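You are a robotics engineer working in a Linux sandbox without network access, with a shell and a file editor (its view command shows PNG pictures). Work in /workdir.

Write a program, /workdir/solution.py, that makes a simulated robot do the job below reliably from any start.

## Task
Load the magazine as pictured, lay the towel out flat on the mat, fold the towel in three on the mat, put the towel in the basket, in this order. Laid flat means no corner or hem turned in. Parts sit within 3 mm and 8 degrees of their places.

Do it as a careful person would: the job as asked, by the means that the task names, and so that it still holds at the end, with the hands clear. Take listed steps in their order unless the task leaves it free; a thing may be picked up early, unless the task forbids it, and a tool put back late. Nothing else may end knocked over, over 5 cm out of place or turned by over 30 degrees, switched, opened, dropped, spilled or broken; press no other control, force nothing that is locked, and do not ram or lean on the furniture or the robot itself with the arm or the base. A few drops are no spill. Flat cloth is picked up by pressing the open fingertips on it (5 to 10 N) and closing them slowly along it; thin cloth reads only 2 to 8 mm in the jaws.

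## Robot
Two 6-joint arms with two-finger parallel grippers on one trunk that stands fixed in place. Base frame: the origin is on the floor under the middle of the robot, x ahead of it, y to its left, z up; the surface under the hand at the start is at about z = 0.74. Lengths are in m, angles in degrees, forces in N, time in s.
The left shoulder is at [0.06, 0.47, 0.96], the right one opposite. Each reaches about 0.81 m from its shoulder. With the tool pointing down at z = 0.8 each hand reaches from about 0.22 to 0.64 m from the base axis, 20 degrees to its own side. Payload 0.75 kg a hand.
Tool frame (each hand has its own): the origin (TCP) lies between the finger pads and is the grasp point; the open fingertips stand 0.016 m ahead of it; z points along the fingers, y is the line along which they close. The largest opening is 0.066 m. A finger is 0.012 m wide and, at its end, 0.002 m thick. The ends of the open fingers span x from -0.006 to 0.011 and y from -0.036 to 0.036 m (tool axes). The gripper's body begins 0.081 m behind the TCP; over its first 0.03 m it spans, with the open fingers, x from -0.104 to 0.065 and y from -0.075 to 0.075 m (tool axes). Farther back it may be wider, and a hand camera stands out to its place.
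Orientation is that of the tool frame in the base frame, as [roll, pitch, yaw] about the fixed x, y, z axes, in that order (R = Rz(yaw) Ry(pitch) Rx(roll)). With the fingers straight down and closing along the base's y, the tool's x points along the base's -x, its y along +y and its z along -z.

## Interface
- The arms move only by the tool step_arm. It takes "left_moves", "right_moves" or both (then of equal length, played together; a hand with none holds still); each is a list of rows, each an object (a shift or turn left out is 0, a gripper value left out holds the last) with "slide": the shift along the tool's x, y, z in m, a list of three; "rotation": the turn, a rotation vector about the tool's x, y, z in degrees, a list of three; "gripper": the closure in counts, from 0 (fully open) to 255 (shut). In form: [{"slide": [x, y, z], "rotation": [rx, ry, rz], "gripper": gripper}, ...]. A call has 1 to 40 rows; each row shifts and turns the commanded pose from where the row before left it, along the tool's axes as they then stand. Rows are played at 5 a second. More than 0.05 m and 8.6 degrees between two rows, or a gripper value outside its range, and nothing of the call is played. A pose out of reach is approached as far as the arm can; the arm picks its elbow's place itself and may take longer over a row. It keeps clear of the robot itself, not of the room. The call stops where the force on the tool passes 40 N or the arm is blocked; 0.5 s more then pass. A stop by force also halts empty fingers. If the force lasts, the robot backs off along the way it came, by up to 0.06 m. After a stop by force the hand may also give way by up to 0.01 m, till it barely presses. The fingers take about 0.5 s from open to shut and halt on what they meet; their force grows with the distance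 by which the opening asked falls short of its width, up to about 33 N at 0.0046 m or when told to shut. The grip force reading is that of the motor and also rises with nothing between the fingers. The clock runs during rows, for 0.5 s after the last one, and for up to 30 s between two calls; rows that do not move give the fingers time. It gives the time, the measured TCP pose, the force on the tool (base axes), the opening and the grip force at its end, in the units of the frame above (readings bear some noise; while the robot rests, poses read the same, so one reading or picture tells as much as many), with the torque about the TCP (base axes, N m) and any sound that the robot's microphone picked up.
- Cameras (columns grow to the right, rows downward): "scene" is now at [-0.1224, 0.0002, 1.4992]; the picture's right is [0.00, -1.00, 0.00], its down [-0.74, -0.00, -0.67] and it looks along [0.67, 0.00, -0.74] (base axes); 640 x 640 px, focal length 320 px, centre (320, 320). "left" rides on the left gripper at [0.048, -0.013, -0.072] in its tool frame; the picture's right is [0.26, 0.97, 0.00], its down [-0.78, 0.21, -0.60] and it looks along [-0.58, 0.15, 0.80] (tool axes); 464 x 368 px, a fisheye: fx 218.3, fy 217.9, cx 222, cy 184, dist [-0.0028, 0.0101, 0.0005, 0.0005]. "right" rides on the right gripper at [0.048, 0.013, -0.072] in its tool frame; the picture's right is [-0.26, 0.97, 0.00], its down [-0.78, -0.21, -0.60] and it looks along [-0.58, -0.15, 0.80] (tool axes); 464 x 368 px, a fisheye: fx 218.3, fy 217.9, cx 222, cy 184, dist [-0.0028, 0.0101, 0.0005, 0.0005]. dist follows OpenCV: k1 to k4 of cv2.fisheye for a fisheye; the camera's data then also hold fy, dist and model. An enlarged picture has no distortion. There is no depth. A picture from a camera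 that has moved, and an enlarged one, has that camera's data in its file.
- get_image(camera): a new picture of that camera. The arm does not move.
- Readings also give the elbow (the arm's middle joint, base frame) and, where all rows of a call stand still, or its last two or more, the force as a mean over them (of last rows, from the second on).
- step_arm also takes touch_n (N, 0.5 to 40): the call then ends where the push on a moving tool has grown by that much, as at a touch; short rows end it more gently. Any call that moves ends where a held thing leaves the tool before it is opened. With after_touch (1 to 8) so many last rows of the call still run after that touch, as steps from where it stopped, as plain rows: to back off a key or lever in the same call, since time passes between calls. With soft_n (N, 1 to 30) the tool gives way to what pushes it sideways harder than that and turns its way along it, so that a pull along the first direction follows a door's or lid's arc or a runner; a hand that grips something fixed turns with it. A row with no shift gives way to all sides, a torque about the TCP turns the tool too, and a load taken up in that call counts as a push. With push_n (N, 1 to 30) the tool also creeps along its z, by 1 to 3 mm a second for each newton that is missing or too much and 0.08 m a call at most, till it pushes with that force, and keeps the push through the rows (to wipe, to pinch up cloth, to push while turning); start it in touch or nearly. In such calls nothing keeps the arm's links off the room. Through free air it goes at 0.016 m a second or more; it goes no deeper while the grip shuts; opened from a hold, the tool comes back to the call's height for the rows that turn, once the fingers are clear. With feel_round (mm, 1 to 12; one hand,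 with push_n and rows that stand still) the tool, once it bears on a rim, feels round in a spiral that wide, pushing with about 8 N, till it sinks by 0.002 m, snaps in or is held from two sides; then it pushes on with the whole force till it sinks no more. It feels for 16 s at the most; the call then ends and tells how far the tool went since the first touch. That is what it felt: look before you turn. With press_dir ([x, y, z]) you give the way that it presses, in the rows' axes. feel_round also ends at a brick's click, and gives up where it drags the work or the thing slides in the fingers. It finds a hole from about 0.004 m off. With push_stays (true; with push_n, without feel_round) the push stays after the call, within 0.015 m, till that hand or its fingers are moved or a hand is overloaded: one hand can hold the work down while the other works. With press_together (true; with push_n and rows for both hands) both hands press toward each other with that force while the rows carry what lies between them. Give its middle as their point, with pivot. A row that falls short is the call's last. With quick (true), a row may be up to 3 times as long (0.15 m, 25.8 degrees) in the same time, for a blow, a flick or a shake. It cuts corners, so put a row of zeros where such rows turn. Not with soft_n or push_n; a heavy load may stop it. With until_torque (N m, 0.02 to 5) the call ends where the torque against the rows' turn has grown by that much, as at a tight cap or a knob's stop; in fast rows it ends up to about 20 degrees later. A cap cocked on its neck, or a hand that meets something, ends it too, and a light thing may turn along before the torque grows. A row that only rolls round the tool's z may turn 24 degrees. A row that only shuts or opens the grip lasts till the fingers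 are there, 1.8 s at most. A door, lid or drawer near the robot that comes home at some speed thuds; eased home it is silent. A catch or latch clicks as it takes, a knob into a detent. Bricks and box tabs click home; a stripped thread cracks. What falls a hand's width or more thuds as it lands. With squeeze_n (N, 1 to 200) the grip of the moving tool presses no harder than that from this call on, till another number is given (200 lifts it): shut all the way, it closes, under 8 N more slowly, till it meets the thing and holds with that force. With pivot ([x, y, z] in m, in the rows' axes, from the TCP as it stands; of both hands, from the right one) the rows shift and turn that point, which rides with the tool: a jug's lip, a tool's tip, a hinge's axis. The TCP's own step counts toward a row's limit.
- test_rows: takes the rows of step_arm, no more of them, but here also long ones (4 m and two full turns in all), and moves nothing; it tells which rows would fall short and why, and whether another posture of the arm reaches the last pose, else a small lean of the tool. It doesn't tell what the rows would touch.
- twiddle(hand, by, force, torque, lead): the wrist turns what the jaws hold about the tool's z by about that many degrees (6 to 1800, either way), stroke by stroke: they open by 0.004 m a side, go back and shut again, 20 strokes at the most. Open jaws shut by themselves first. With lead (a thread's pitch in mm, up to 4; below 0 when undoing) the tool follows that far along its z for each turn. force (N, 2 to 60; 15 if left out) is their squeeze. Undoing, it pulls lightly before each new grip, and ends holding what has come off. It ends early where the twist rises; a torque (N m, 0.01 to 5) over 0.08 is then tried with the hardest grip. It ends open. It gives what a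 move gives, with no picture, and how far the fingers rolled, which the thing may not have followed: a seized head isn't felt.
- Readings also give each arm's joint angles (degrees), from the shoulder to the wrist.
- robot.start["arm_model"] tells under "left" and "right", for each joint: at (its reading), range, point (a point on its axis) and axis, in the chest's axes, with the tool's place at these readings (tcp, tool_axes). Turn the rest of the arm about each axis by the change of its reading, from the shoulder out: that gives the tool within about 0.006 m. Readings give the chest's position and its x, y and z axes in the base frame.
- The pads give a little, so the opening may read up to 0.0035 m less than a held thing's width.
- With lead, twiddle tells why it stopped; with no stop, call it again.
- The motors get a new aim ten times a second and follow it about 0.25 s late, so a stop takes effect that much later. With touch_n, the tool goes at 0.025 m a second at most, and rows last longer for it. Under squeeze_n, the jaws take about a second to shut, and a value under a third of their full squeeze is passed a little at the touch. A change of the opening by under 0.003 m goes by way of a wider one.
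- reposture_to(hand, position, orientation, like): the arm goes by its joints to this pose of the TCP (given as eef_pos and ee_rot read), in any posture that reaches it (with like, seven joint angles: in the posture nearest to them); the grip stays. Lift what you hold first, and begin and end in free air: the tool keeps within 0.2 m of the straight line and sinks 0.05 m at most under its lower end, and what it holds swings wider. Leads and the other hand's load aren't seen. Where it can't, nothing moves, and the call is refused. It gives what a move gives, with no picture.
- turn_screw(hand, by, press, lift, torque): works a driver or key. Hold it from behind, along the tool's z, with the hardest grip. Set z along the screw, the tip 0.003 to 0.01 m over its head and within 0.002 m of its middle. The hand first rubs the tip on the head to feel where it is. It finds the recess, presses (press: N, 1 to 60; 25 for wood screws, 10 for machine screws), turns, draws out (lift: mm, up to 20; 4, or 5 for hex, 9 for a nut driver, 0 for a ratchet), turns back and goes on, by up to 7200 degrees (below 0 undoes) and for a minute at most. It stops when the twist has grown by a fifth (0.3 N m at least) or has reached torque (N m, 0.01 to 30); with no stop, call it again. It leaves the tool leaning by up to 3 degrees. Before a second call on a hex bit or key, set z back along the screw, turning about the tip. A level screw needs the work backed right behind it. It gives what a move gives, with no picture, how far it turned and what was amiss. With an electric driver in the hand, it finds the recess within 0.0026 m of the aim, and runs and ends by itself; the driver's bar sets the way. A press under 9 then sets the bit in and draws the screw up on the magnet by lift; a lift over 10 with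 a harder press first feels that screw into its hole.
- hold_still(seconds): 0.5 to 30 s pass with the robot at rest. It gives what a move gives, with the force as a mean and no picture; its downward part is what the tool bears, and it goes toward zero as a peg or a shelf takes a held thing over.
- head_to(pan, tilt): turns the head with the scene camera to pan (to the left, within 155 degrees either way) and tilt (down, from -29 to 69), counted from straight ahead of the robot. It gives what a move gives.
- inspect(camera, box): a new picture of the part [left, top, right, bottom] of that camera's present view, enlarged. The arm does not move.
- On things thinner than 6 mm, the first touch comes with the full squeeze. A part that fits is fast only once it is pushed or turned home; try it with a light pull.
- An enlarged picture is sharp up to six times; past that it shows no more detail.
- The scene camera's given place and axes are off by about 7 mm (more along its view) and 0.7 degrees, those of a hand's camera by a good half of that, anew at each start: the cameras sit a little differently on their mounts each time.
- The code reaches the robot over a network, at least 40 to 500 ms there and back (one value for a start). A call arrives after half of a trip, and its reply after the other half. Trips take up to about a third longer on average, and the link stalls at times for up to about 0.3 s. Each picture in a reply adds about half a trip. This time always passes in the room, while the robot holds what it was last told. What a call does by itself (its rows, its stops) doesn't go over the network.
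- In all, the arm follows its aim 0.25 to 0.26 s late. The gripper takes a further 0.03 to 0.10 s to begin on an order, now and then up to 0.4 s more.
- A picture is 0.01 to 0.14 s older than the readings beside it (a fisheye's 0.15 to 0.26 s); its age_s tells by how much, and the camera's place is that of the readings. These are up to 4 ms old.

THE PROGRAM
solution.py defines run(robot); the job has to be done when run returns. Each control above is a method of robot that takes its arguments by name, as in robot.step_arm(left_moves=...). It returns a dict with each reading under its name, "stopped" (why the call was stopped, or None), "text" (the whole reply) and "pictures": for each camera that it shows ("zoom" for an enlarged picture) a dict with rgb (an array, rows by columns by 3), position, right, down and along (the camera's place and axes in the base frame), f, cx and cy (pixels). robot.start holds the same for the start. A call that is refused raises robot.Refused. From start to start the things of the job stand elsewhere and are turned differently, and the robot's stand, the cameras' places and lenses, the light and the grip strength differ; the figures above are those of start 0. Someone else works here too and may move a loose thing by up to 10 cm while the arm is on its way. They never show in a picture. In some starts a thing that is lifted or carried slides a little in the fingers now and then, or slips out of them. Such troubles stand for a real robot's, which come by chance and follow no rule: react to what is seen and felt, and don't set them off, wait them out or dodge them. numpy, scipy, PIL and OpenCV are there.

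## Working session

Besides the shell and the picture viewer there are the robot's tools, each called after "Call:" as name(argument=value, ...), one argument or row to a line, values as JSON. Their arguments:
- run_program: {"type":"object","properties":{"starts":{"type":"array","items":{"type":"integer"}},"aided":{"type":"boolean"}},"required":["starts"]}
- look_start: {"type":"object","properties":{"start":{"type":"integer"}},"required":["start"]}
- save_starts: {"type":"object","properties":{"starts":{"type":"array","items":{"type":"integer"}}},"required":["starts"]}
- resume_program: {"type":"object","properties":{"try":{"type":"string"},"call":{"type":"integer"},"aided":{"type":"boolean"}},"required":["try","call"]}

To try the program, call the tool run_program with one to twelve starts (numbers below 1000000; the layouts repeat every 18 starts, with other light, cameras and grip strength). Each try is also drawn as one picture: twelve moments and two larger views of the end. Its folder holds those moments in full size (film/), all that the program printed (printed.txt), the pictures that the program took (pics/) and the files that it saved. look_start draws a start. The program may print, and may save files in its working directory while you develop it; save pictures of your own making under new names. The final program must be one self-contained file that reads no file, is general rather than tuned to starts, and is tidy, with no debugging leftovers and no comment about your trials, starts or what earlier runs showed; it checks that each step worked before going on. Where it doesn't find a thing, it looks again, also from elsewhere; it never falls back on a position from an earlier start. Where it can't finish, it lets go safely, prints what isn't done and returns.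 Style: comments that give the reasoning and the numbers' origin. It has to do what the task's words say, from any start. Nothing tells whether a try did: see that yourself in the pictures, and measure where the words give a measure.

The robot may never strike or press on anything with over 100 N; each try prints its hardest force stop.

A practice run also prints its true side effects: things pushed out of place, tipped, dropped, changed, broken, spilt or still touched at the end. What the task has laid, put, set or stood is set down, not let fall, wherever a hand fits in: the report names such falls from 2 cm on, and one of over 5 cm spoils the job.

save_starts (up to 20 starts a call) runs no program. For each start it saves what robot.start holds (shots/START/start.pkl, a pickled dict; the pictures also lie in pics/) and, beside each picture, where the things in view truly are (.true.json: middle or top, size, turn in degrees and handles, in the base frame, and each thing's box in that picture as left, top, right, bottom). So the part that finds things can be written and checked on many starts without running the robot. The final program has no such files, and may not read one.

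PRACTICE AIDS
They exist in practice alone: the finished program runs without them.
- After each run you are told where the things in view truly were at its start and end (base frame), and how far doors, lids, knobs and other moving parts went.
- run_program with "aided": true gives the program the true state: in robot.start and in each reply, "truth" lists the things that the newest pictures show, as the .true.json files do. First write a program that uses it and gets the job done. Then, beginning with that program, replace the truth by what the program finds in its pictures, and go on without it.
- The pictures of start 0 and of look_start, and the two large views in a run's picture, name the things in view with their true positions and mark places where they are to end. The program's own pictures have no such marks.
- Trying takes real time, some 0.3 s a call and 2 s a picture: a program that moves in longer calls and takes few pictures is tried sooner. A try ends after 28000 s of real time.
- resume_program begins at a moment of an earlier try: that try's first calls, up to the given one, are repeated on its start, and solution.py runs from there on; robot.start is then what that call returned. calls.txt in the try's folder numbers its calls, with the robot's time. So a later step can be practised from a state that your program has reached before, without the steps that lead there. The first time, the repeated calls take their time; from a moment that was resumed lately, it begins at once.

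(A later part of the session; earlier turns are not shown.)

Call:
run_program(
  starts=[56,52,50,37,39,41,42,43,44,45,46,47],
)

```text
start 56: the program ran to its end; ended at 899 s after 479 calls; force stops 1, the hardest at 40 N; side effects: none; picture: runs/052_start56/film.png
truly, at the start (base frame, m): plain weld tip middle [0.353, 0.07, 0.751], turned 127.0 degrees; plain weld tip middle [0.391, 0.183, 0.751], turned -98.0 degrees; plain weld tip middle [0.344, 0.342, 0.751], turned -110.0 degrees; plain weld tip middle [0.34, 0.113, 0.751], turned 18.0 degrees; plain weld tip middle [0.462, 0.268, 0.751], turned 86.0 degrees; coated weld tip middle [0.299, 0.155, 0.751], turned 98.0 degrees; coated weld tip middle [0.442, 0.042, 0.751], turned -164.0 degrees; coated weld tip middle [0.31, 0.06, 0.751], turned -6.0 degrees; coated weld tip middle [0.344, 0.159, 0.751], turned 90.0 degrees; coated weld tip middle [0.615, 0.192, 0.751], turned 85.0 degrees; magazine cover middle [0.57, 0.309, 0.75], turned 13.0 degrees; towel middle [0.374, -0.55, 0.758], its own corners [[0.44, -0.538, 0.741], [0.385, -0.653, 0.742], [0.353, -0.672, 0.768], [0.353, -0.489, 0.741]], 34% lying open; mat top [0.47, -0.175, 0.744], turned -90.0 degrees; basket top [0.651, -0.55, 0.744], turned -95.0 degrees; basket middle [0.651, -0.55, 0.76], turned -95.0 degrees
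truly, at the end (base frame, m): plain weld tip middle [0.585, 0.126, 0.775], turned 130.0 degrees; plain weld tip middle [0.496, 0.126, 0.775], turned -98.0 degrees; plain weld tip middle [0.512, 0.15, 0.775], turned -109.0 degrees; plain weld tip middle [0.54, 0.159, 0.775], turned 71.0 degrees; coated weld tip middle [0.495, 0.097, 0.775], turned 98.0 degrees; coated weld tip middle [0.584, 0.098, 0.775], turned -164.0 degrees; coated weld tip middle [0.54, 0.065, 0.775], turned 9.0 degrees; coated weld tip middle [0.513, 0.073, 0.775], turned 90.0 degrees; magazine cover middle [0.54, 0.112, 0.798], turned -2.0 degrees; towel middle [0.639, -0.571, 0.75], its own corners [[0.708, -0.44, 0.754], [0.665, -0.722, 0.772], [0.581, -0.707, 0.745], [0.62, -0.418, 0.745]], 35% lying open; mat top [0.47, -0.175, 0.744], turned -90.0 degrees; basket top [0.651, -0.55, 0.744], turned -95.0 degrees
All four steps are done.
wall 1832

start 52: the program ran to its end; ended at 1725 s after 1020 calls; force stops 0; side effects: none; picture: runs/052_start52/film.png
truly, at the start (base frame, m): plain weld tip middle [0.454, 0.174, 0.751], turned 103.0 degrees; plain weld tip middle [0.366, 0.259, 0.751], turned 112.0 degrees; plain weld tip middle [0.347, 0.199, 0.751], turned 166.0 degrees; plain weld tip middle [0.39, 0.201, 0.751], turned 4.0 degrees; plain weld tip middle [0.472, 0.321, 0.751], turned -178.0 degrees; coated weld tip middle [0.325, 0.145, 0.751], turned -131.0 degrees; coated weld tip middle [0.44, 0.216, 0.751], turned 79.0 degrees; coated weld tip middle [0.33, 0.42, 0.751], turned 175.0 degrees; coated weld tip middle [0.461, 0.272, 0.751], turned -91.0 degrees; coated weld tip middle [0.594, 0.322, 0.751], turned 77.0 degrees; magazine cover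 middle [0.529, 0.496, 0.75], turned -38.0 degrees; towel middle [0.425, -0.426, 0.759], its own corners [[0.422, -0.411, 0.741], [0.453, -0.508, 0.761], [0.386, -0.546, 0.741], [0.391, -0.309, 0.742]], 32% lying open; mat top [0.47, -0.075, 0.744], turned -90.0 degrees; basket top [0.751, -0.405, 0.744], turned -65.0 degrees
truly, at the end (base frame, m): plain weld tip middle [0.585, 0.226, 0.775], turned 107.0 degrees; plain weld tip middle [0.513, 0.25, 0.775], turned -164.0 degrees; plain weld tip middle [0.54, 0.258, 0.775], turned 19.0 degrees; coated weld tip middle [0.512, 0.173, 0.775], turned -115.0 degrees; coated weld tip middle [0.567, 0.174, 0.775], turned 77.0 degrees; coated weld tip middle [0.495, 0.197, 0.775], turned 145.0 degrees; coated weld tip middle [0.54, 0.165, 0.775], turned -92.0 degrees; magazine cover middle [0.54, 0.211, 0.798], turned -68.0 degrees; towel middle [0.404, -0.206, 0.755], its own corners [[0.467, -0.044, 0.75], [0.41, -0.221, 0.745], [0.43, -0.364, 0.744], [0.364, -0.099, 0.765]], 38% lying open; mat top [0.47, -0.075, 0.744], turned -90.0 degrees; basket top [0.751, -0.405, 0.744], turned -65.0 degrees
Trying again, as the right arm cannot hold the towel there.
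Trying again, as the towel's corner is not where it was.
Trying again, as no corner of the towel was found.
EXC SystemError('limit') ['attempt', 'run', 'lay_flat', 'g']
wall 3889

start 50: the program ran to its end; ended at 1765 s after 1062 calls; force stops 0; side effects: none; picture: runs/052_start50/film.png
truly, at the start (base frame, m): plain weld tip middle [0.318, 0.16, 0.751], turned -127.0 degrees; plain weld tip middle [0.36, 0.315, 0.751], turned 39.0 degrees; plain weld tip middle [0.544, 0.253, 0.751], turned 90.0 degrees; plain weld tip middle [0.325, 0.225, 0.751], turned -168.0 degrees; plain weld tip middle [0.368, 0.136, 0.751], turned 161.0 degrees; coated weld tip middle [0.266, 0.185, 0.751], turned 94.0 degrees; coated weld tip middle [0.345, 0.371, 0.751], turned 133.0 degrees; coated weld tip middle [0.233, 0.246, 0.751], turned -45.0 degrees; coated weld tip middle [0.25, 0.124, 0.751], turned 116.0 degrees; coated weld tip middle [0.418, 0.078, 0.751], turned 28.0 degrees; magazine cover middle [0.536, 0.406, 0.75], turned -4.0 degrees; towel middle [0.358, -0.502, 0.757], its own corners [[0.39, -0.454, 0.749], [0.408, -0.581, 0.741], [0.414, -0.606, 0.742], [0.264, -0.425, 0.744]], 32% lying open; mat top [0.42, -0.125, 0.744], turned -90.0 degrees; basket top [0.695, -0.384, 0.744], turned -110.0 degrees; leaflet middle [0.725, 0.106, 0.873], turned -94.0 degrees
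truly, at the end (base frame, m): plain weld tip middle [0.49, 0.208, 0.775], turned -126.0 degrees; plain weld tip middle [0.535, 0.176, 0.775], turned 90.0 degrees; plain weld tip middle [0.517, 0.2, 0.775], turned 180.0 degrees; coated weld tip middle [0.49, 0.115, 0.775], turned 109.0 degrees; coated weld tip middle [0.462, 0.124, 0.775], turned 118.0 degrees; coated weld tip middle [0.445, 0.147, 0.775], turned 28.0 degrees; coated weld tip middle [0.518, 0.124, 0.775], turned 146.0 degrees; coated weld tip middle [0.534, 0.147, 0.775], turned 29.0 degrees; magazine cover middle [0.49, 0.162, 0.798], turned -20.0 degrees; towel middle [0.679, -0.391, 0.748], its own corners [[0.688, -0.527, 0.751], [0.611, -0.493, 0.745], [0.676, -0.24, 0.745], [0.75, -0.27, 0.75]], 35% lying open; mat top [0.42, -0.125, 0.744], turned -90.0 degrees; basket top [0.696, -0.384, 0.744], turned -110.0 degrees
All four steps are done.
wall 3892

start 37: the program ran to its end; ended at 44 s after 30 calls; force stops 0; side effects: none; picture: runs/052_start37/film.png
truly, at the start (base frame, m): plain weld tip middle [0.4, 0.258, 0.751], turned 65.0 degrees; plain weld tip middle [0.288, 0.26, 0.751], turned 141.0 degrees; plain weld tip middle [0.398, 0.2, 0.751], turned -165.0 degrees; plain weld tip middle [0.334, 0.504, 0.751], turned -12.0 degrees; plain weld tip middle [0.36, 0.211, 0.751], turned 131.0 degrees; coated weld tip middle [0.41, 0.501, 0.751], turned 39.0 degrees; coated weld tip middle [0.351, 0.316, 0.751], turned 142.0 degrees; coated weld tip middle [0.31, 0.56, 0.751], turned -12.0 degrees; coated weld tip middle [0.367, 0.451, 0.751], turned 69.0 degrees; coated weld tip middle [0.277, 0.199, 0.751], turned 178.0 degrees; magazine cover middle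 [0.528, 0.396, 0.75], turned -57.0 degrees; towel middle [0.36, -0.33, 0.757], its own corners [[0.392, -0.277, 0.755], [0.42, -0.413, 0.741], [0.398, -0.365, 0.764], [0.282, -0.239, 0.741]], 28% lying open; mat top [0.42, -0.025, 0.744], turned -90.0 degrees; basket top [0.679, -0.298, 0.744], turned -115.0 degrees
truly, at the end (base frame, m): plain weld tip middle [0.4, 0.258, 0.751], turned 65.0 degrees; plain weld tip middle [0.288, 0.26, 0.751], turned 141.0 degrees; plain weld tip middle [0.398, 0.2, 0.751], turned -165.0 degrees; plain weld tip middle [0.334, 0.504, 0.751], turned -12.0 degrees; plain weld tip middle [0.36, 0.211, 0.751], turned 131.0 degrees; coated weld tip middle [0.41, 0.501, 0.751], turned 39.0 degrees; coated weld tip middle [0.351, 0.316, 0.751], turned 142.0 degrees; coated weld tip middle [0.31, 0.56, 0.751], turned -12.0 degrees; coated weld tip middle [0.367, 0.451, 0.751], turned 69.0 degrees; coated weld tip middle [0.277, 0.199, 0.751], turned 178.0 degrees; magazine cover middle [0.528, 0.396, 0.75], turned -57.0 degrees; towel middle [0.36, -0.33, 0.757], its own corners [[0.392, -0.277, 0.755], [0.42, -0.413, 0.741], [0.398, -0.365, 0.764], [0.282, -0.239, 0.741]], 28% lying open; mat top [0.42, -0.025, 0.744], turned -90.0 degrees; basket top [0.679, -0.298, 0.744], turned -115.0 degrees
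Giving up, as the left arm could not be calibrated.
Not done: load the magazine; lay the towel flat; fold the towel in three; put the towel in the basket.
wall 66

start 39: the program ran to its end; ended at 837 s after 549 calls; force stops 0; side effects: none; picture: runs/052_start39/film.png
truly, at the start (base frame, m): plain weld tip middle [0.277, 0.416, 0.751], turned 130.0 degrees; plain weld tip middle [0.435, 0.277, 0.751], turned 61.0 degrees; plain weld tip middle [0.351, 0.239, 0.751], turned 175.0 degrees; plain weld tip middle [0.413, 0.113, 0.751], turned -146.0 degrees; plain weld tip middle [0.443, 0.503, 0.751], turned 48.0 degrees; coated weld tip middle [0.597, 0.302, 0.751], turned -82.0 degrees; coated weld tip middle [0.312, 0.184, 0.751], turned 34.0 degrees; coated weld tip middle [0.333, 0.367, 0.751], turned -130.0 degrees; coated weld tip middle [0.54, 0.346, 0.751], turned -92.0 degrees; coated weld tip middle [0.379, 0.183, 0.751], turned -144.0 degrees; magazine cover middle [0.583, 0.433, 0.75], turned 178.0 degrees; towel middle [0.388, -0.435, 0.759], its own corners [[0.42, -0.399, 0.743], [0.448, -0.516, 0.741], [0.439, -0.53, 0.748], [0.251, -0.4, 0.741]], 36% lying open; mat top [0.47, -0.075, 0.744], turned -90.0 degrees; basket top [0.676, -0.469, 0.744], turned -106.0 degrees
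truly, at the end (base frame, m): plain weld tip middle [0.512, 0.25, 0.775], turned -170.0 degrees; plain weld tip middle [0.585, 0.226, 0.775], turned -131.0 degrees; coated weld tip middle [0.585, 0.197, 0.775], turned -81.0 degrees; coated weld tip middle [0.512, 0.174, 0.775], turned 49.0 degrees; coated weld tip middle [0.495, 0.197, 0.775], turned -145.0 degrees; coated weld tip middle [0.567, 0.174, 0.775], turned -107.0 degrees; coated weld tip middle [0.54, 0.164, 0.775], turned -113.0 degrees; magazine cover middle [0.54, 0.212, 0.798], turned 161.0 degrees; towel middle [0.673, -0.473, 0.749], its own corners [[0.729, -0.342, 0.757], [0.667, -0.618, 0.76], [0.59, -0.582, 0.745], [0.719, -0.327, 0.749]], 38% lying open; mat top [0.47, -0.075, 0.744], turned -90.0 degrees; basket top [0.676, -0.469, 0.744], turned -106.0 degrees
Trying again, as no corner of the towel is in the left hand's reach.
All four steps are done.
wall 1861

start 41: the program ran to its end; ended at 1021 s after 625 calls; force stops 0; side effects: none; picture: runs/052_start41/film.png
truly, at the start (base frame, m): plain weld tip middle [0.389, 0.132, 0.751], turned -145.0 degrees; plain weld tip middle [0.304, 0.164, 0.751], turned 139.0 degrees; plain weld tip middle [0.282, 0.103, 0.751], turned 98.0 degrees; plain weld tip middle [0.272, 0.254, 0.751], turned -67.0 degrees; plain weld tip middle [0.345, 0.191, 0.751], turned 173.0 degrees; coated weld tip middle [0.348, 0.143, 0.751], turned -19.0 degrees; coated weld tip middle [0.336, 0.352, 0.751], turned 48.0 degrees; coated weld tip middle [0.281, 0.217, 0.751], turned 81.0 degrees; coated weld tip middle [0.283, 0.3, 0.751], turned -116.0 degrees; coated weld tip middle [0.33, 0.309, 0.751], turned 51.0 degrees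; magazine cover middle [0.489, 0.378, 0.75], turned -173.0 degrees; towel middle [0.385, -0.507, 0.76], its own corners [[0.385, -0.482, 0.741], [0.403, -0.596, 0.741], [0.406, -0.61, 0.743], [0.316, -0.433, 0.745]], 29% lying open; mat top [0.42, -0.125, 0.744], turned -90.0 degrees; basket top [0.564, -0.529, 0.744], turned -85.0 degrees
truly, at the end (base frame, m): plain weld tip middle [0.535, 0.176, 0.775], turned -130.0 degrees; plain weld tip middle [0.462, 0.201, 0.775], turned 169.0 degrees; plain weld tip middle [0.518, 0.2, 0.775], turned 129.0 degrees; plain weld tip middle [0.49, 0.209, 0.775], turned 173.0 degrees; coated weld tip middle [0.534, 0.148, 0.775], turned -15.0 degrees; coated weld tip middle [0.462, 0.124, 0.775], turned 48.0 degrees; coated weld tip middle [0.518, 0.124, 0.775], turned 81.0 degrees; coated weld tip middle [0.445, 0.148, 0.775], turned -116.0 degrees; coated weld tip middle [0.49, 0.115, 0.775], turned 65.0 degrees; magazine cover middle [0.491, 0.162, 0.798], turned 172.0 degrees; towel middle [0.42, -0.128, 0.746], its own corners [[0.273, 0.011, 0.746], [0.565, 0.009, 0.758], [0.565, -0.273, 0.748], [0.27, -0.271, 0.745]], 99% lying open; mat top [0.42, -0.125, 0.744], turned -90.0 degrees; basket top [0.564, -0.529, 0.744], turned -85.0 degrees
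Giving up, as a move was cut short (row 5 (row 5: the arm can't take that pose from this posture; short by 0.018 m and 3.0 degrees)).
Not done: lay the towel flat; fold the towel in three; put the towel in the basket.
wall 2156

start 42: the program ran to its end; ended at 826 s after 509 calls; force stops 0; side effects: none; picture: runs/052_start42/film.png
truly, at the start (base frame, m): plain weld tip middle [0.395, 0.219, 0.751], turned 137.0 degrees; plain weld tip middle [0.32, 0.125, 0.751], turned -45.0 degrees; plain weld tip middle [0.388, 0.084, 0.751], turned -39.0 degrees; plain weld tip middle [0.238, 0.161, 0.751], turned -84.0 degrees; plain weld tip middle [0.508, 0.467, 0.751], turned -45.0 degrees; coated weld tip middle [0.25, 0.276, 0.751], turned 167.0 degrees; coated weld tip middle [0.396, 0.126, 0.751], turned 166.0 degrees; coated weld tip middle [0.346, 0.245, 0.751], turned 176.0 degrees; coated weld tip middle [0.281, 0.197, 0.751], turned -66.0 degrees; coated weld tip middle [0.32, 0.281, 0.751], turned 34.0 degrees; magazine cover middle [0.471, 0.324, 0.75], turned -87.0 degrees; towel middle [0.328, -0.431, 0.756], its own corners [[0.328, -0.419, 0.741], [0.348, -0.516, 0.741], [0.354, -0.545, 0.762], [0.285, -0.374, 0.741]], 32% lying open; mat top [0.42, -0.125, 0.744], turned -90.0 degrees; basket top [0.61, -0.516, 0.744], turned -79.0 degrees; leaflet middle [0.732, 0.068, 0.873], turned -73.0 degrees
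truly, at the end (base frame, m): plain weld tip middle [0.463, 0.2, 0.775], turned 150.0 degrees; plain weld tip middle [0.49, 0.209, 0.775], turned -45.0 degrees; plain weld tip middle [0.535, 0.176, 0.775], turned -22.0 degrees; plain weld tip middle [0.445, 0.177, 0.775], turned -84.0 degrees; plain weld tip middle [0.517, 0.199, 0.775], turned -75.0 degrees; coated weld tip middle [0.446, 0.147, 0.775], turned 168.0 degrees; coated weld tip middle [0.534, 0.148, 0.775], turned 151.0 degrees; coated weld tip middle [0.517, 0.124, 0.775], turned -175.0 degrees; coated weld tip middle [0.49, 0.115, 0.775], turned -36.0 degrees; coated weld tip middle [0.462, 0.123, 0.775], turned 33.0 degrees; magazine cover middle [0.49, 0.161, 0.798], turned -102.0 degrees; towel middle [0.602, -0.526, 0.75], its own corners [[0.533, -0.393, 0.745], [0.61, -0.667, 0.745], [0.672, -0.654, 0.758], [0.609, -0.38, 0.759]], 32% lying open; mat top [0.42, -0.125, 0.744], turned -90.0 degrees; basket top [0.61, -0.516, 0.744], turned -79.0 degrees
All four steps are done.
wall 1752

start 43: the program ran to its end; ended at 1189 s after 730 calls; force stops 0; side effects: none; picture: runs/052_start43/film.png
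truly, at the start (base frame, m): plain weld tip middle [0.337, 0.272, 0.751], turned -152.0 degrees; plain weld tip middle [0.369, 0.498, 0.751], turned 174.0 degrees; plain weld tip middle [0.245, 0.309, 0.751], turned -43.0 degrees; plain weld tip middle [0.24, 0.545, 0.751], turned -50.0 degrees; plain weld tip middle [0.315, 0.197, 0.751], turned -67.0 degrees; coated weld tip middle [0.38, 0.424, 0.751], turned 173.0 degrees; coated weld tip middle [0.248, 0.203, 0.751], turned 169.0 degrees; coated weld tip middle [0.442, 0.51, 0.751], turned 61.0 degrees; coated weld tip middle [0.409, 0.283, 0.751], turned -2.0 degrees; coated weld tip middle [0.272, 0.416, 0.751], turned 107.0 degrees; magazine cover middle [0.555, 0.456, 0.75], turned 59.0 degrees; towel middle [0.359, -0.375, 0.758], its own corners [[0.371, -0.365, 0.742], [0.358, -0.475, 0.741], [0.317, -0.5, 0.751], [0.304, -0.279, 0.741]], 37% lying open; mat top [0.42, -0.025, 0.744], turned -90.0 degrees; basket top [0.681, -0.318, 0.744], turned -97.0 degrees
truly, at the end (base frame, m): plain weld tip middle [0.517, 0.3, 0.775], turned -152.0 degrees; plain weld tip middle [0.49, 0.309, 0.775], turned 158.0 degrees; plain weld tip middle [0.463, 0.3, 0.775], turned -28.0 degrees; plain weld tip middle [0.446, 0.276, 0.775], turned -80.0 degrees; plain weld tip middle [0.534, 0.277, 0.775], turned -52.0 degrees; coated weld tip middle [0.462, 0.224, 0.775], turned 158.0 degrees; coated weld tip middle [0.49, 0.215, 0.775], turned -176.0 degrees; coated weld tip middle [0.518, 0.224, 0.775], turned 31.0 degrees; coated weld tip middle [0.534, 0.248, 0.775], turned -2.0 degrees; coated weld tip middle [0.446, 0.247, 0.775], turned 107.0 degrees; magazine cover middle [0.49, 0.263, 0.798], turned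 44.0 degrees; towel middle [0.67, -0.339, 0.75], its own corners [[0.65, -0.181, 0.746], [0.615, -0.469, 0.745], [0.697, -0.477, 0.772], [0.714, -0.206, 0.756]], 34% lying open; mat top [0.42, -0.025, 0.744], turned -90.0 degrees; basket top [0.681, -0.318, 0.744], turned -97.0 degrees
Trying again, as the towel's lowest layer was not caught.
Trying again, as the towel's lowest layer was not caught.
All four steps are done.
wall 2431

start 44: the program ran to its end; ended at 698 s after 443 calls; force stops 0; side effects: none; picture: runs/052_start44/film.png
truly, at the start (base frame, m): plain weld tip middle [0.367, 0.072, 0.751], turned 4.0 degrees; plain weld tip middle [0.259, 0.442, 0.751], turned 58.0 degrees; plain weld tip middle [0.288, 0.188, 0.751], turned 12.0 degrees; plain weld tip middle [0.293, 0.255, 0.751], turned 110.0 degrees; plain weld tip middle [0.279, 0.098, 0.751], turned 110.0 degrees; coated weld tip middle [0.268, 0.358, 0.751], turned 131.0 degrees; coated weld tip middle [0.433, 0.419, 0.751], turned 133.0 degrees; coated weld tip middle [0.396, 0.157, 0.751], turned -138.0 degrees; coated weld tip middle [0.388, 0.112, 0.751], turned -144.0 degrees; coated weld tip middle [0.25, 0.145, 0.751], turned -117.0 degrees; magazine cover middle [0.601, 0.309, 0.75], turned -152.0 degrees; towel middle [0.351, -0.501, 0.759], its own corners [[0.407, -0.472, 0.741], [0.332, -0.597, 0.741], [0.307, -0.621, 0.747], [0.32, -0.372, 0.743]], 35% lying open; mat top [0.42, -0.125, 0.744], turned -90.0 degrees; basket top [0.715, -0.447, 0.744], turned -82.0 degrees; leaflet middle [0.751, -0.025, 0.873], turned -90.0 degrees
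truly, at the end (base frame, m): plain weld tip middle [0.535, 0.177, 0.775], turned 22.0 degrees; plain weld tip middle [0.514, 0.202, 0.78], turned 123.0 degrees; coated weld tip middle [0.445, 0.147, 0.775], turned 116.0 degrees; coated weld tip middle [0.517, 0.124, 0.775], turned -136.0 degrees; coated weld tip middle [0.534, 0.148, 0.775], turned -143.0 degrees; coated weld tip middle [0.463, 0.124, 0.775], turned -118.0 degrees; magazine cover middle [0.49, 0.162, 0.799], turned -172.0 degrees; towel middle [0.712, -0.454, 0.749], its own corners [[0.744, -0.308, 0.753], [0.648, -0.318, 0.745], [0.687, -0.58, 0.745], [0.775, -0.582, 0.75]], 33% lying open; mat top [0.42, -0.125, 0.744], turned -90.0 degrees; basket top [0.715, -0.447, 0.744], turned -82.0 degrees
All four steps are done.
wall 1301

start 45: the program ran to its end; ended at 1186 s after 637 calls; force stops 0; side effects: none; picture: runs/052_start45/film.png
truly, at the start (base frame, m): plain weld tip middle [0.314, 0.238, 0.751], turned 111.0 degrees; plain weld tip middle [0.317, 0.282, 0.751], turned -37.0 degrees; plain weld tip middle [0.281, 0.539, 0.751], turned -37.0 degrees; plain weld tip middle [0.491, 0.401, 0.751], turned 167.0 degrees; plain weld tip middle [0.395, 0.302, 0.751], turned -171.0 degrees; coated weld tip middle [0.389, 0.246, 0.751], turned -81.0 degrees; coated weld tip middle [0.532, 0.379, 0.751], turned 155.0 degrees; coated weld tip middle [0.416, 0.404, 0.751], turned -46.0 degrees; coated weld tip middle [0.337, 0.358, 0.751], turned -165.0 degrees; coated weld tip middle [0.29, 0.338, 0.751], turned -124.0 degrees; magazine cover middle [0.654, 0.415, 0.75], turned -61.0 degrees; towel middle [0.388, -0.425, 0.758], its own corners [[0.4, -0.396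, 0.745], [0.428, -0.503, 0.741], [0.435, -0.525, 0.743], [0.286, -0.363, 0.743]], 31% lying open; mat top [0.47, -0.025, 0.744], turned -90.0 degrees; basket top [0.738, -0.393, 0.744], turned -103.0 degrees
truly, at the end (base frame, m): plain weld tip middle [0.54, 0.309, 0.775], turned 140.0 degrees; plain weld tip middle [0.512, 0.3, 0.775], turned -22.0 degrees; coated weld tip middle [0.568, 0.224, 0.775], turned -81.0 degrees; magazine cover middle [0.539, 0.262, 0.798], turned -61.0 degrees; towel middle [0.744, -0.389, 0.749], its own corners [[0.758, -0.235, 0.745], [0.667, -0.496, 0.745], [0.748, -0.541, 0.752], [0.821, -0.259, 0.752]], 35% lying open; mat top [0.47, -0.025, 0.744], turned -90.0 degrees; basket top [0.738, -0.393, 0.744], turned -103.0 degrees
Trying again, as a move was cut short (row 23 (row 23: the arm can't take that pose from this posture; short by 0.008 m and 1.0 degrees)).
All four steps are done.
wall 2307

start 46: the program ran to its end; ended at 827 s after 474 calls; force stops 0; side effects: none; picture: runs/052_start46/film.png
truly, at the start (base frame, m): plain weld tip middle [0.369, 0.321, 0.751], turned -33.0 degrees; plain weld tip middle [0.587, 0.313, 0.751], turned -104.0 degrees; plain weld tip middle [0.284, 0.469, 0.751], turned 72.0 degrees; plain weld tip middle [0.289, 0.221, 0.751], turned 50.0 degrees; plain weld tip middle [0.225, 0.296, 0.751], turned 66.0 degrees; coated weld tip middle [0.328, 0.262, 0.751], turned 10.0 degrees; coated weld tip middle [0.398, 0.192, 0.751], turned -41.0 degrees; coated weld tip middle [0.549, 0.427, 0.751], turned -109.0 degrees; coated weld tip middle [0.381, 0.248, 0.751], turned -47.0 degrees; coated weld tip middle [0.29, 0.184, 0.751], turned -154.0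 degrees; magazine cover middle [0.434, 0.442, 0.75], turned 162.0 degrees; towel middle [0.356, -0.396, 0.757], its own corners [[0.355, -0.381, 0.741], [0.355, -0.496, 0.741], [0.334, -0.512, 0.774], [0.327, -0.325, 0.741]], 33% lying open; mat top [0.42, -0.025, 0.744], turned -90.0 degrees; basket top [0.695, -0.384, 0.744], turned -93.0 degrees
truly, at the end (base frame, m): plain weld tip middle [0.491, 0.309, 0.775], turned 81.0 degrees; coated weld tip middle [0.446, 0.247, 0.775], turned 10.0 degrees; coated weld tip middle [0.517, 0.224, 0.775], turned -41.0 degrees; coated weld tip middle [0.49, 0.214, 0.775], turned -31.0 degrees; coated weld tip middle [0.463, 0.224, 0.775], turned -131.0 degrees; magazine cover middle [0.49, 0.262, 0.798], turned 162.0 degrees; towel middle [0.684, -0.395, 0.748], its own corners [[0.728, -0.533, 0.759], [0.65, -0.525, 0.754], [0.627, -0.25, 0.745], [0.72, -0.254, 0.753]], 35% lying open; mat top [0.42, -0.025, 0.744], turned -90.0 degrees; basket top [0.695, -0.384, 0.744], turned -93.0 degrees
All four steps are done.
wall 1888

start 47: the program ran to its end; ended at 721 s after 428 calls; force stops 0; side effects: none; picture: runs/052_start47/film.png
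truly, at the start (base frame, m): plain weld tip middle [0.37, 0.199, 0.751], turned -57.0 degrees; plain weld tip middle [0.412, 0.217, 0.751], turned 79.0 degrees; plain weld tip middle [0.235, 0.23, 0.751], turned 74.0 degrees; plain weld tip middle [0.359, 0.452, 0.751], turned -42.0 degrees; plain weld tip middle [0.58, 0.264, 0.751], turned 52.0 degrees; coated weld tip middle [0.451, 0.344, 0.751], turned -42.0 degrees; coated weld tip middle [0.362, 0.283, 0.751], turned -54.0 degrees; coated weld tip middle [0.337, 0.566, 0.751], turned -60.0 degrees; coated weld tip middle [0.29, 0.21, 0.751], turned -107.0 degrees; coated weld tip middle [0.393, 0.41, 0.751], turned -45.0 degrees; magazine cover middle [0.558, 0.476, 0.75], turned -10.0 degrees; towel middle [0.375, -0.376, 0.757], its own corners [[0.398, -0.369, 0.741], [0.385, -0.491, 0.741], [0.31, -0.486, 0.741], [0.34, -0.285, 0.741]], 37% lying open; mat top [0.42, -0.025, 0.744], turned -90.0 degrees; basket top [0.617, -0.42, 0.744], turned -66.0 degrees; leaflet middle [0.747, 0.157, 0.873], turned -92.0 degrees
truly, at the end (base frame, m): plain weld tip middle [0.49, 0.309, 0.775], turned -46.0 degrees; plain weld tip middle [0.517, 0.3, 0.775], turned 49.0 degrees; plain weld tip middle [0.445, 0.277, 0.775], turned 46.0 degrees; plain weld tip middle [0.534, 0.276, 0.775], turned 52.0 degrees; coated weld tip middle [0.517, 0.223, 0.775], turned -54.0 degrees; coated weld tip middle [0.49, 0.214, 0.775], turned -76.0 degrees; magazine cover middle [0.49, 0.262, 0.798], turned -26.0 degrees; towel middle [0.611, -0.426, 0.749], its own corners [[0.626, -0.562, 0.749], [0.707, -0.538, 0.756], [0.577, -0.289, 0.759], [0.521, -0.297, 0.745]], 37% lying open; mat top [0.42, -0.025, 0.744], turned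 -90.0 degrees; basket top [0.617, -0.42, 0.744], turned -66.0 degrees
All four steps are done.
wall 1362
```

```bash
cd /workdir; ls; wc -l src/*.py; ls runs | tail -20; cat runs/052_start37/printed.txt | tail -20; tail -30 runs/052_start37/log.txt
```

```text
build.sh
chk.py
corn.pkl
cornD.pkl
corners.pkl
cups.pkl
dev
dv.py
e.py
e51.py
e52.py
e53.py
ed.py
fits.pkl
lg.sh
lib.py
m.png
m0.png
m1.png
m2.png
mk.sh
mkstate.py
mkwhole.sh
mock.py
mont.py
o1.txt
o2.txt
pics
plot.py
pst.py
runs
sh.py
shots
solution.py
src
src_034
src_035
src_041
src_047
src_049
src_050
src_051
start0
t1.py
t10.py
t11.py
t12.py
t13.py
t14.py
t15.py
t16.py
t17.py
t18.py
t2.py
t20.py
t21.py
t22.py
t23.py
t24.py
t25.py
t26.py
t27.py
t28.py
t29.py
t3.py
t30.py
t31.py
t32.py
t33.py
t34.py
t35.py
t36.py
t37.py
t38.py
t4.py
t40.py
t41.py
t42.py
t5.py
t51.py
t52.py
t53.py
t54.py
t55.py
t56.py
t57.py
t6.py
t6b.py
t7.py
t8.py
t9.py
   206 src/a_geometry.py
   340 src/b_arm.py
   206 src/c_calibration.py
   329 src/d_room.py
   485 src/e_magazine.py
   149 src/f_towel.py
   344 src/g_hands.py
   381 src/h_laundry.py
    36 src/z_main.py
  2476 total
050_start27
050_start30
051_start14
051_start16
051_start18
051_start38
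051_start40
051_start48
052_start37
052_start39
052_start41
052_start42
052_start43
052_start44
052_start45
052_start46
052_start47
052_start50
052_start52
052_start56
Giving up, as the left arm could not be calibrated.
Not done: load the magazine; lay the towel flat; fold the towel in three; put the towel in the basket.
wall 66tail: cannot open 'runs/052_start37/log.txt' for reading: No such file or directory
```

```bash
cd /workdir; cat src/c_calibration.py
```

```text
# ----------------------------------------------------------------------------
# Calibration on the mat
# ----------------------------------------------------------------------------

def mat_region(view, seeds):
    """Pixels of the mat's colour that hang together with the seed points, or None."""
    image = blur(view.rgb, 0.8)
    pixels = view.project(seeds)
    pixels = pixels[view.inside(pixels, 2)]
    r, g, b = sample(image, pixels).T
    greenish = (g > 1.03 * r) & (g > 0.88 * b) & (g > 60)
    if greenish.sum() < 5:
        return None
    # Colours are compared with the seeds' in logarithms, which cancels light and colour cast.
    ratio = np.log(image + 4) - np.log(np.median(sample(image, pixels[greenish]), axis=0) + 4)
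    light = ratio.mean(2)
    alike = (np.abs(light) < 0.25) & (norm(ratio - light[..., None]) < 0.06)
    count, labels = cv2.connectedComponents(cv2.morphologyEx(alike.astype(np.uint8), cv2.MORPH_OPEN, disc(1)))
    hits = np.bincount(labels[tuple(np.round(pixels).astype(int).T[::-1])], minlength=count)
    hits[0] = 0
    return np.isin(labels, np.flatnonzero(hits >= max(3, 0.1 * hits.max()))) if hits.max() >= 3 else None


def mat_edge_bearings(view, mat):
    """Rays to the places where the mat borders on the table, to a fraction of a pixel."""
    steps = np.linspace(-0.13, 0.13, 9)
    region = mat_region(view, mat.point([[a, b] for a in steps for b in steps]))
    if region is None:
        return np.zeros((0, 3))
    pixels = np.vstack(outlines(region)).astype(float)
    soft = blur(region, 2)
    outward = -unit(sample(np.dstack([cv2.Sobel(soft, -1, 1, 0), cv2.Sobel(soft, -1, 0, 1)]), pixels))
    along = np.arange(-4, 6.01, 0.25)
    profile = sample(blur(view.rgb, 0.8), pixels[:, None] + along[:, None] * outward[:, None])
    inner, outer = profile[:, :5].mean(1), profile[:, -5:].mean(1)
    # The table is a darker grey; black fingers or the red towel only hide the edge.
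    table = (outer[:, 1] > 0.3 * inner[:, 1]) & (outer[:, 1] < 0.85 * inner[:, 1]) & (outer[:, 0] < 1.25 * outer[:, 1])
    slope = profile[:, :-2, 1] - profile[:, 2:, 1]
    weight = np.maximum(slope - 0.5 * slope.max(1, keepdims=True), 0) ** 2
    offset = weight @ along[1:-1] / (weight.sum(1) + 1e-9)
    return view.bearings((pixels + offset[:, None] * outward)[table][::3])


def off_the_sides(bearings, p, R, mat):
    """Angle of each ray from each of the mat's four sides, for a camera at p, R."""
    corners = mat.corners() - p
    return bearings @ R.T @ unit(np.cross(corners, np.roll(corners, -1, 0))).T


def fit_camera_to_mat(view, mat):
    """The camera pose that lays the seen edges on the mat's sides: (p, R, rays, their sides)."""
    bearings = mat_edge_bearings(view, mat)
    if len(bearings) < 40:
        return None

    def misses(x):
        return off_the_sides(bearings, view.p + x[:3], turn(x[3:]) @ view.R, mat) * view.f[0]

    x, every = np.zeros(6), np.arange(len(bearings))
    for tolerance in (20, 10, 5, 2, 1, 0.5):            # pixels
        sides = np.abs(misses(x)).argmin(1)
        x = least_squares(lambda x: np.r_[0.5 * robust(misses(x)[every, sides] / tolerance), x[:3] / 0.02, x[3:] / 0.07],
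                          x, method="lm").x
    good = np.abs(misses(x)[every, sides]) < 0.8
    if good.mean() < 0.6 or np.sum(np.bincount(sides[good], minlength=4) >= 8) < 3:
        return None
    return view.p + x[:3], turn(x[3:]) @ view.R, bearings[good], sides[good]


def find_mat(view):
    """The mat in a picture of the head's camera, as a rectangle, or None."""
    plan = Plan([0.55, 0.0], 0.55, 0.005)
    top = blur(plan.draw(view, MAT_Z), 1) + 4
    r, g, b = np.moveaxis(top, 2, 0)
    # The mat is the largest patch that is both greener and lighter than the table, and plain.
    green = np.clip(np.log(g * g / (r * b)), -0.3, 0.3) + 0.3 * np.log(np.minimum(g, 150))
    rough = np.minimum(np.abs(cv2.Laplacian(np.log(g), -1)), 0.1)
    side = int(0.3 / plan.cell)
    score = cv2.blur(green - 5 * rough, (side, side), borderType=cv2.BORDER_CONSTANT)
    centre = plan.points(cv2.minMaxLoc(score)[3], MAT_Z)
    steps = np.linspace(-0.1, 0.1, 7)
    region = mat_region(view, centre + [[a, b, 0] for a in steps for b in steps])
    if region is None:
        return None
    middle, size, yaw = cv2.minAreaRect(view.on_plane(outlines(region)[0], MAT_Z)[:, :2].astype(np.float32))
    if np.abs(np.array(size) - MAT_SIDE).max() > 0.04:
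        return None
    return Rectangle(at_height(middle, MAT_Z), wrap(yaw, 90), [MAT_SIDE, MAT_SIDE])


def calibrate_head(rig):
    """Find the mat and correct the head's camera so that it shows a level square of the
    right size. From here on the mat defines the coordinates."""
    for pan, tilt in ((0, 52), (-8, 46), (8, 58)):
        rig.take(rig.robot.head_to(pan=pan, tilt=tilt))
        mat = find_mat(rig.look())
        if mat is None:
            continue
        view = rig.look_over(mat.centre, 0.22)
        fit = fit_camera_to_mat(view, mat)
        if fit is not None:
            rig.head_fix = fit[0] - view.p, fit[1] @ view.R.T
            rig.look()
            return mat
    raise Trouble("the mat was not found")


def finger_end_bearings(view, arm):
    """Rays to the short near edge of each finger's end, seen dark against the mat, with the
    edges' places in the tool's axes. The end is 12 mm wide and 2 mm thick (robot's data)."""
    green = blur(view.rgb[..., 1], 0.7)
    threshold = (np.percentile(green, 80) + np.percentile(green, 10)) / 2
    fine = cv2.resize(green, None, fx=4, fy=4, interpolation=cv2.INTER_CUBIC)
    pixels = (np.vstack(outlines(fine < threshold)) + 0.5) / 4 - 0.5
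    tcp, R = arm.tcp
    eye, rays = R.T @ (view.raw[0] - tcp), view.bearings(pixels) @ (R.T @ view.raw[1]).T
    points = eye + rays * ((FINGER_END[2] - eye[2]) / rays[:, 2])[:, None]
    found = []
    for sign in (-1, 1):
        edge = FINGER_END + [0.0058, sign * (arm.opening / 2 + 0.001), 0]
        near = np.flatnonzero((np.abs(points[:, 1] - edge[1]) < 0.011) & (np.abs(points[:, 0] - edge[0]) < 0.016))
        if len(near) == 0:
            return []
        top = near[points[near, 0] > points[near, 0].max() - 0.0004]
        if np.ptp(points[top, 1]) > 0.004:
            return []
        middle = [points[top, 0].mean(), (points[top, 1].min() + points[top, 1].max()) / 2, FINGER_END[2]]
        found.append((unit(view.raw[1].T @ R @ (middle - eye)), view.raw[1].T @ (tcp + R @ edge - view.raw[0])))
    return found


def calibrate_arm(rig, arm, mat):
    """Fit the joints' offsets and the camera's mount to views of the mat and of the fingers."""
    s = arm.side
    sightings, fingers = [], []

    def sight():
        view = rig.look(arm)
        fit = fit_camera_to_mat(view, mat)
        if fit is not None:
            sightings.append((view.raw, fit[2], fit[3]))

    def misses(x):
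        errors = x[:6], x[6:9], x[9:]
        parts = [off_the_sides(rays, *arm.place_camera(*raw, errors), mat)[np.arange(len(rays)), sides] * 218
                 for raw, rays, sides in sightings]
        return parts, [(unit(turn(x[12:]).T @ (edge - x[9:12])) - ray) * 218 for ray, edge in fingers]

    def solve():
        # The priors are the sizes of the errors that the robot's data give.
        spread = np.r_[np.radians([2, 1.5, 1.5, 4, 4, 4]), 0.008, 0.008, 0.002, [0.005] * 3, [0.008] * 3]
        x = np.r_[arm.offsets, arm.shift, arm.mount]
        for tolerance in (5, 0.5):
            def residuals(x):
                edges, ends = misses(x)
                return np.concatenate([0.5 * robust(e / tolerance) for e in edges] + [e / 0.1 for e in ends] + [x / spread])
            x = least_squares(residuals, x, method="lm").x
        arm.goal = arm.goal + x[:6] - arm.offsets
        arm.offsets, arm.shift, arm.mount = x[:6], x[6:9], x[9:]
        return np.median(np.abs(np.concatenate(misses(x)[0])))

    # Stations over the robot's half of the mat, clear of the card behind it. They spread over
    # reach, height and the turn of the wrist: x and y from the mat's middle, z, yaw, lean, roll.
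    stations = [(-0.14, 0.08, 0.87, -10, 0, 0), (-0.08, 0.06, 0.80, -30, 0, 0), (-0.10, 0.05, 0.97, 20, 5, 12),
                (-0.08, 0.24, 0.98, -75, -5, -10), (-0.03, 0.22, 0.90, -85, 0, 0), (-0.19, 0.12, 0.90, -15, 15, -12),
                (-0.12, 0.14, 1.02, -50, -12, 10), (-0.08, 0.12, 0.89, -110, 0, 0), (-0.14, 0.2, 1.05, -30, 5, 0),
                (-0.12, 0.1, 0.94, 40, 0, 0)]
    for x, y, z, yaw, lean, roll in stations:
        p = at_height(mat.centre + [x, s * y, 0], z)
        R = arm.leaned_out(p, pointing(s * yaw, lean) @ turn([np.radians(s * roll), 0, 0]))
        if R is None:
            continue
        rig.go(arm, p, R, swing=True, speed=0.25, opening=0.05, rest=2)
        if z > 0.85:
            sight()
        else:
            # Low over the mat, both finger ends stand out against it.
            for opening in (0.06, 0.025):
                rig.grip(arm, opening, rest=3)
                fingers += finger_end_bearings(rig.enlarge([110, 60, 334, 284], arm), arm)
        if len(sightings) >= 7:
            break
    if len(sightings) < 4 or len(fingers) < 2 or solve() > 0.6:
        raise Trouble("the %s arm could not be calibrated" % arm.name)


def parked(arm):
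    """A pose high up at the side, where an arm hides nothing of the table from the head."""
    return np.array([0.22, arm.side * 0.57, 1.08]), pointing(0)


def park(rig, *arms):
    rig.move({arm: [parked(arm)] for arm in arms}, swing=True, speed=0.25)


def calibrate(rig):
    for arm in rig.arms:
        rig.anchor(arm)
    park(rig, *rig.arms)
    mat = calibrate_head(rig)
    for arm in rig.arms:
        calibrate_arm(rig, arm, mat)
        park(rig, arm)
    return mat
```

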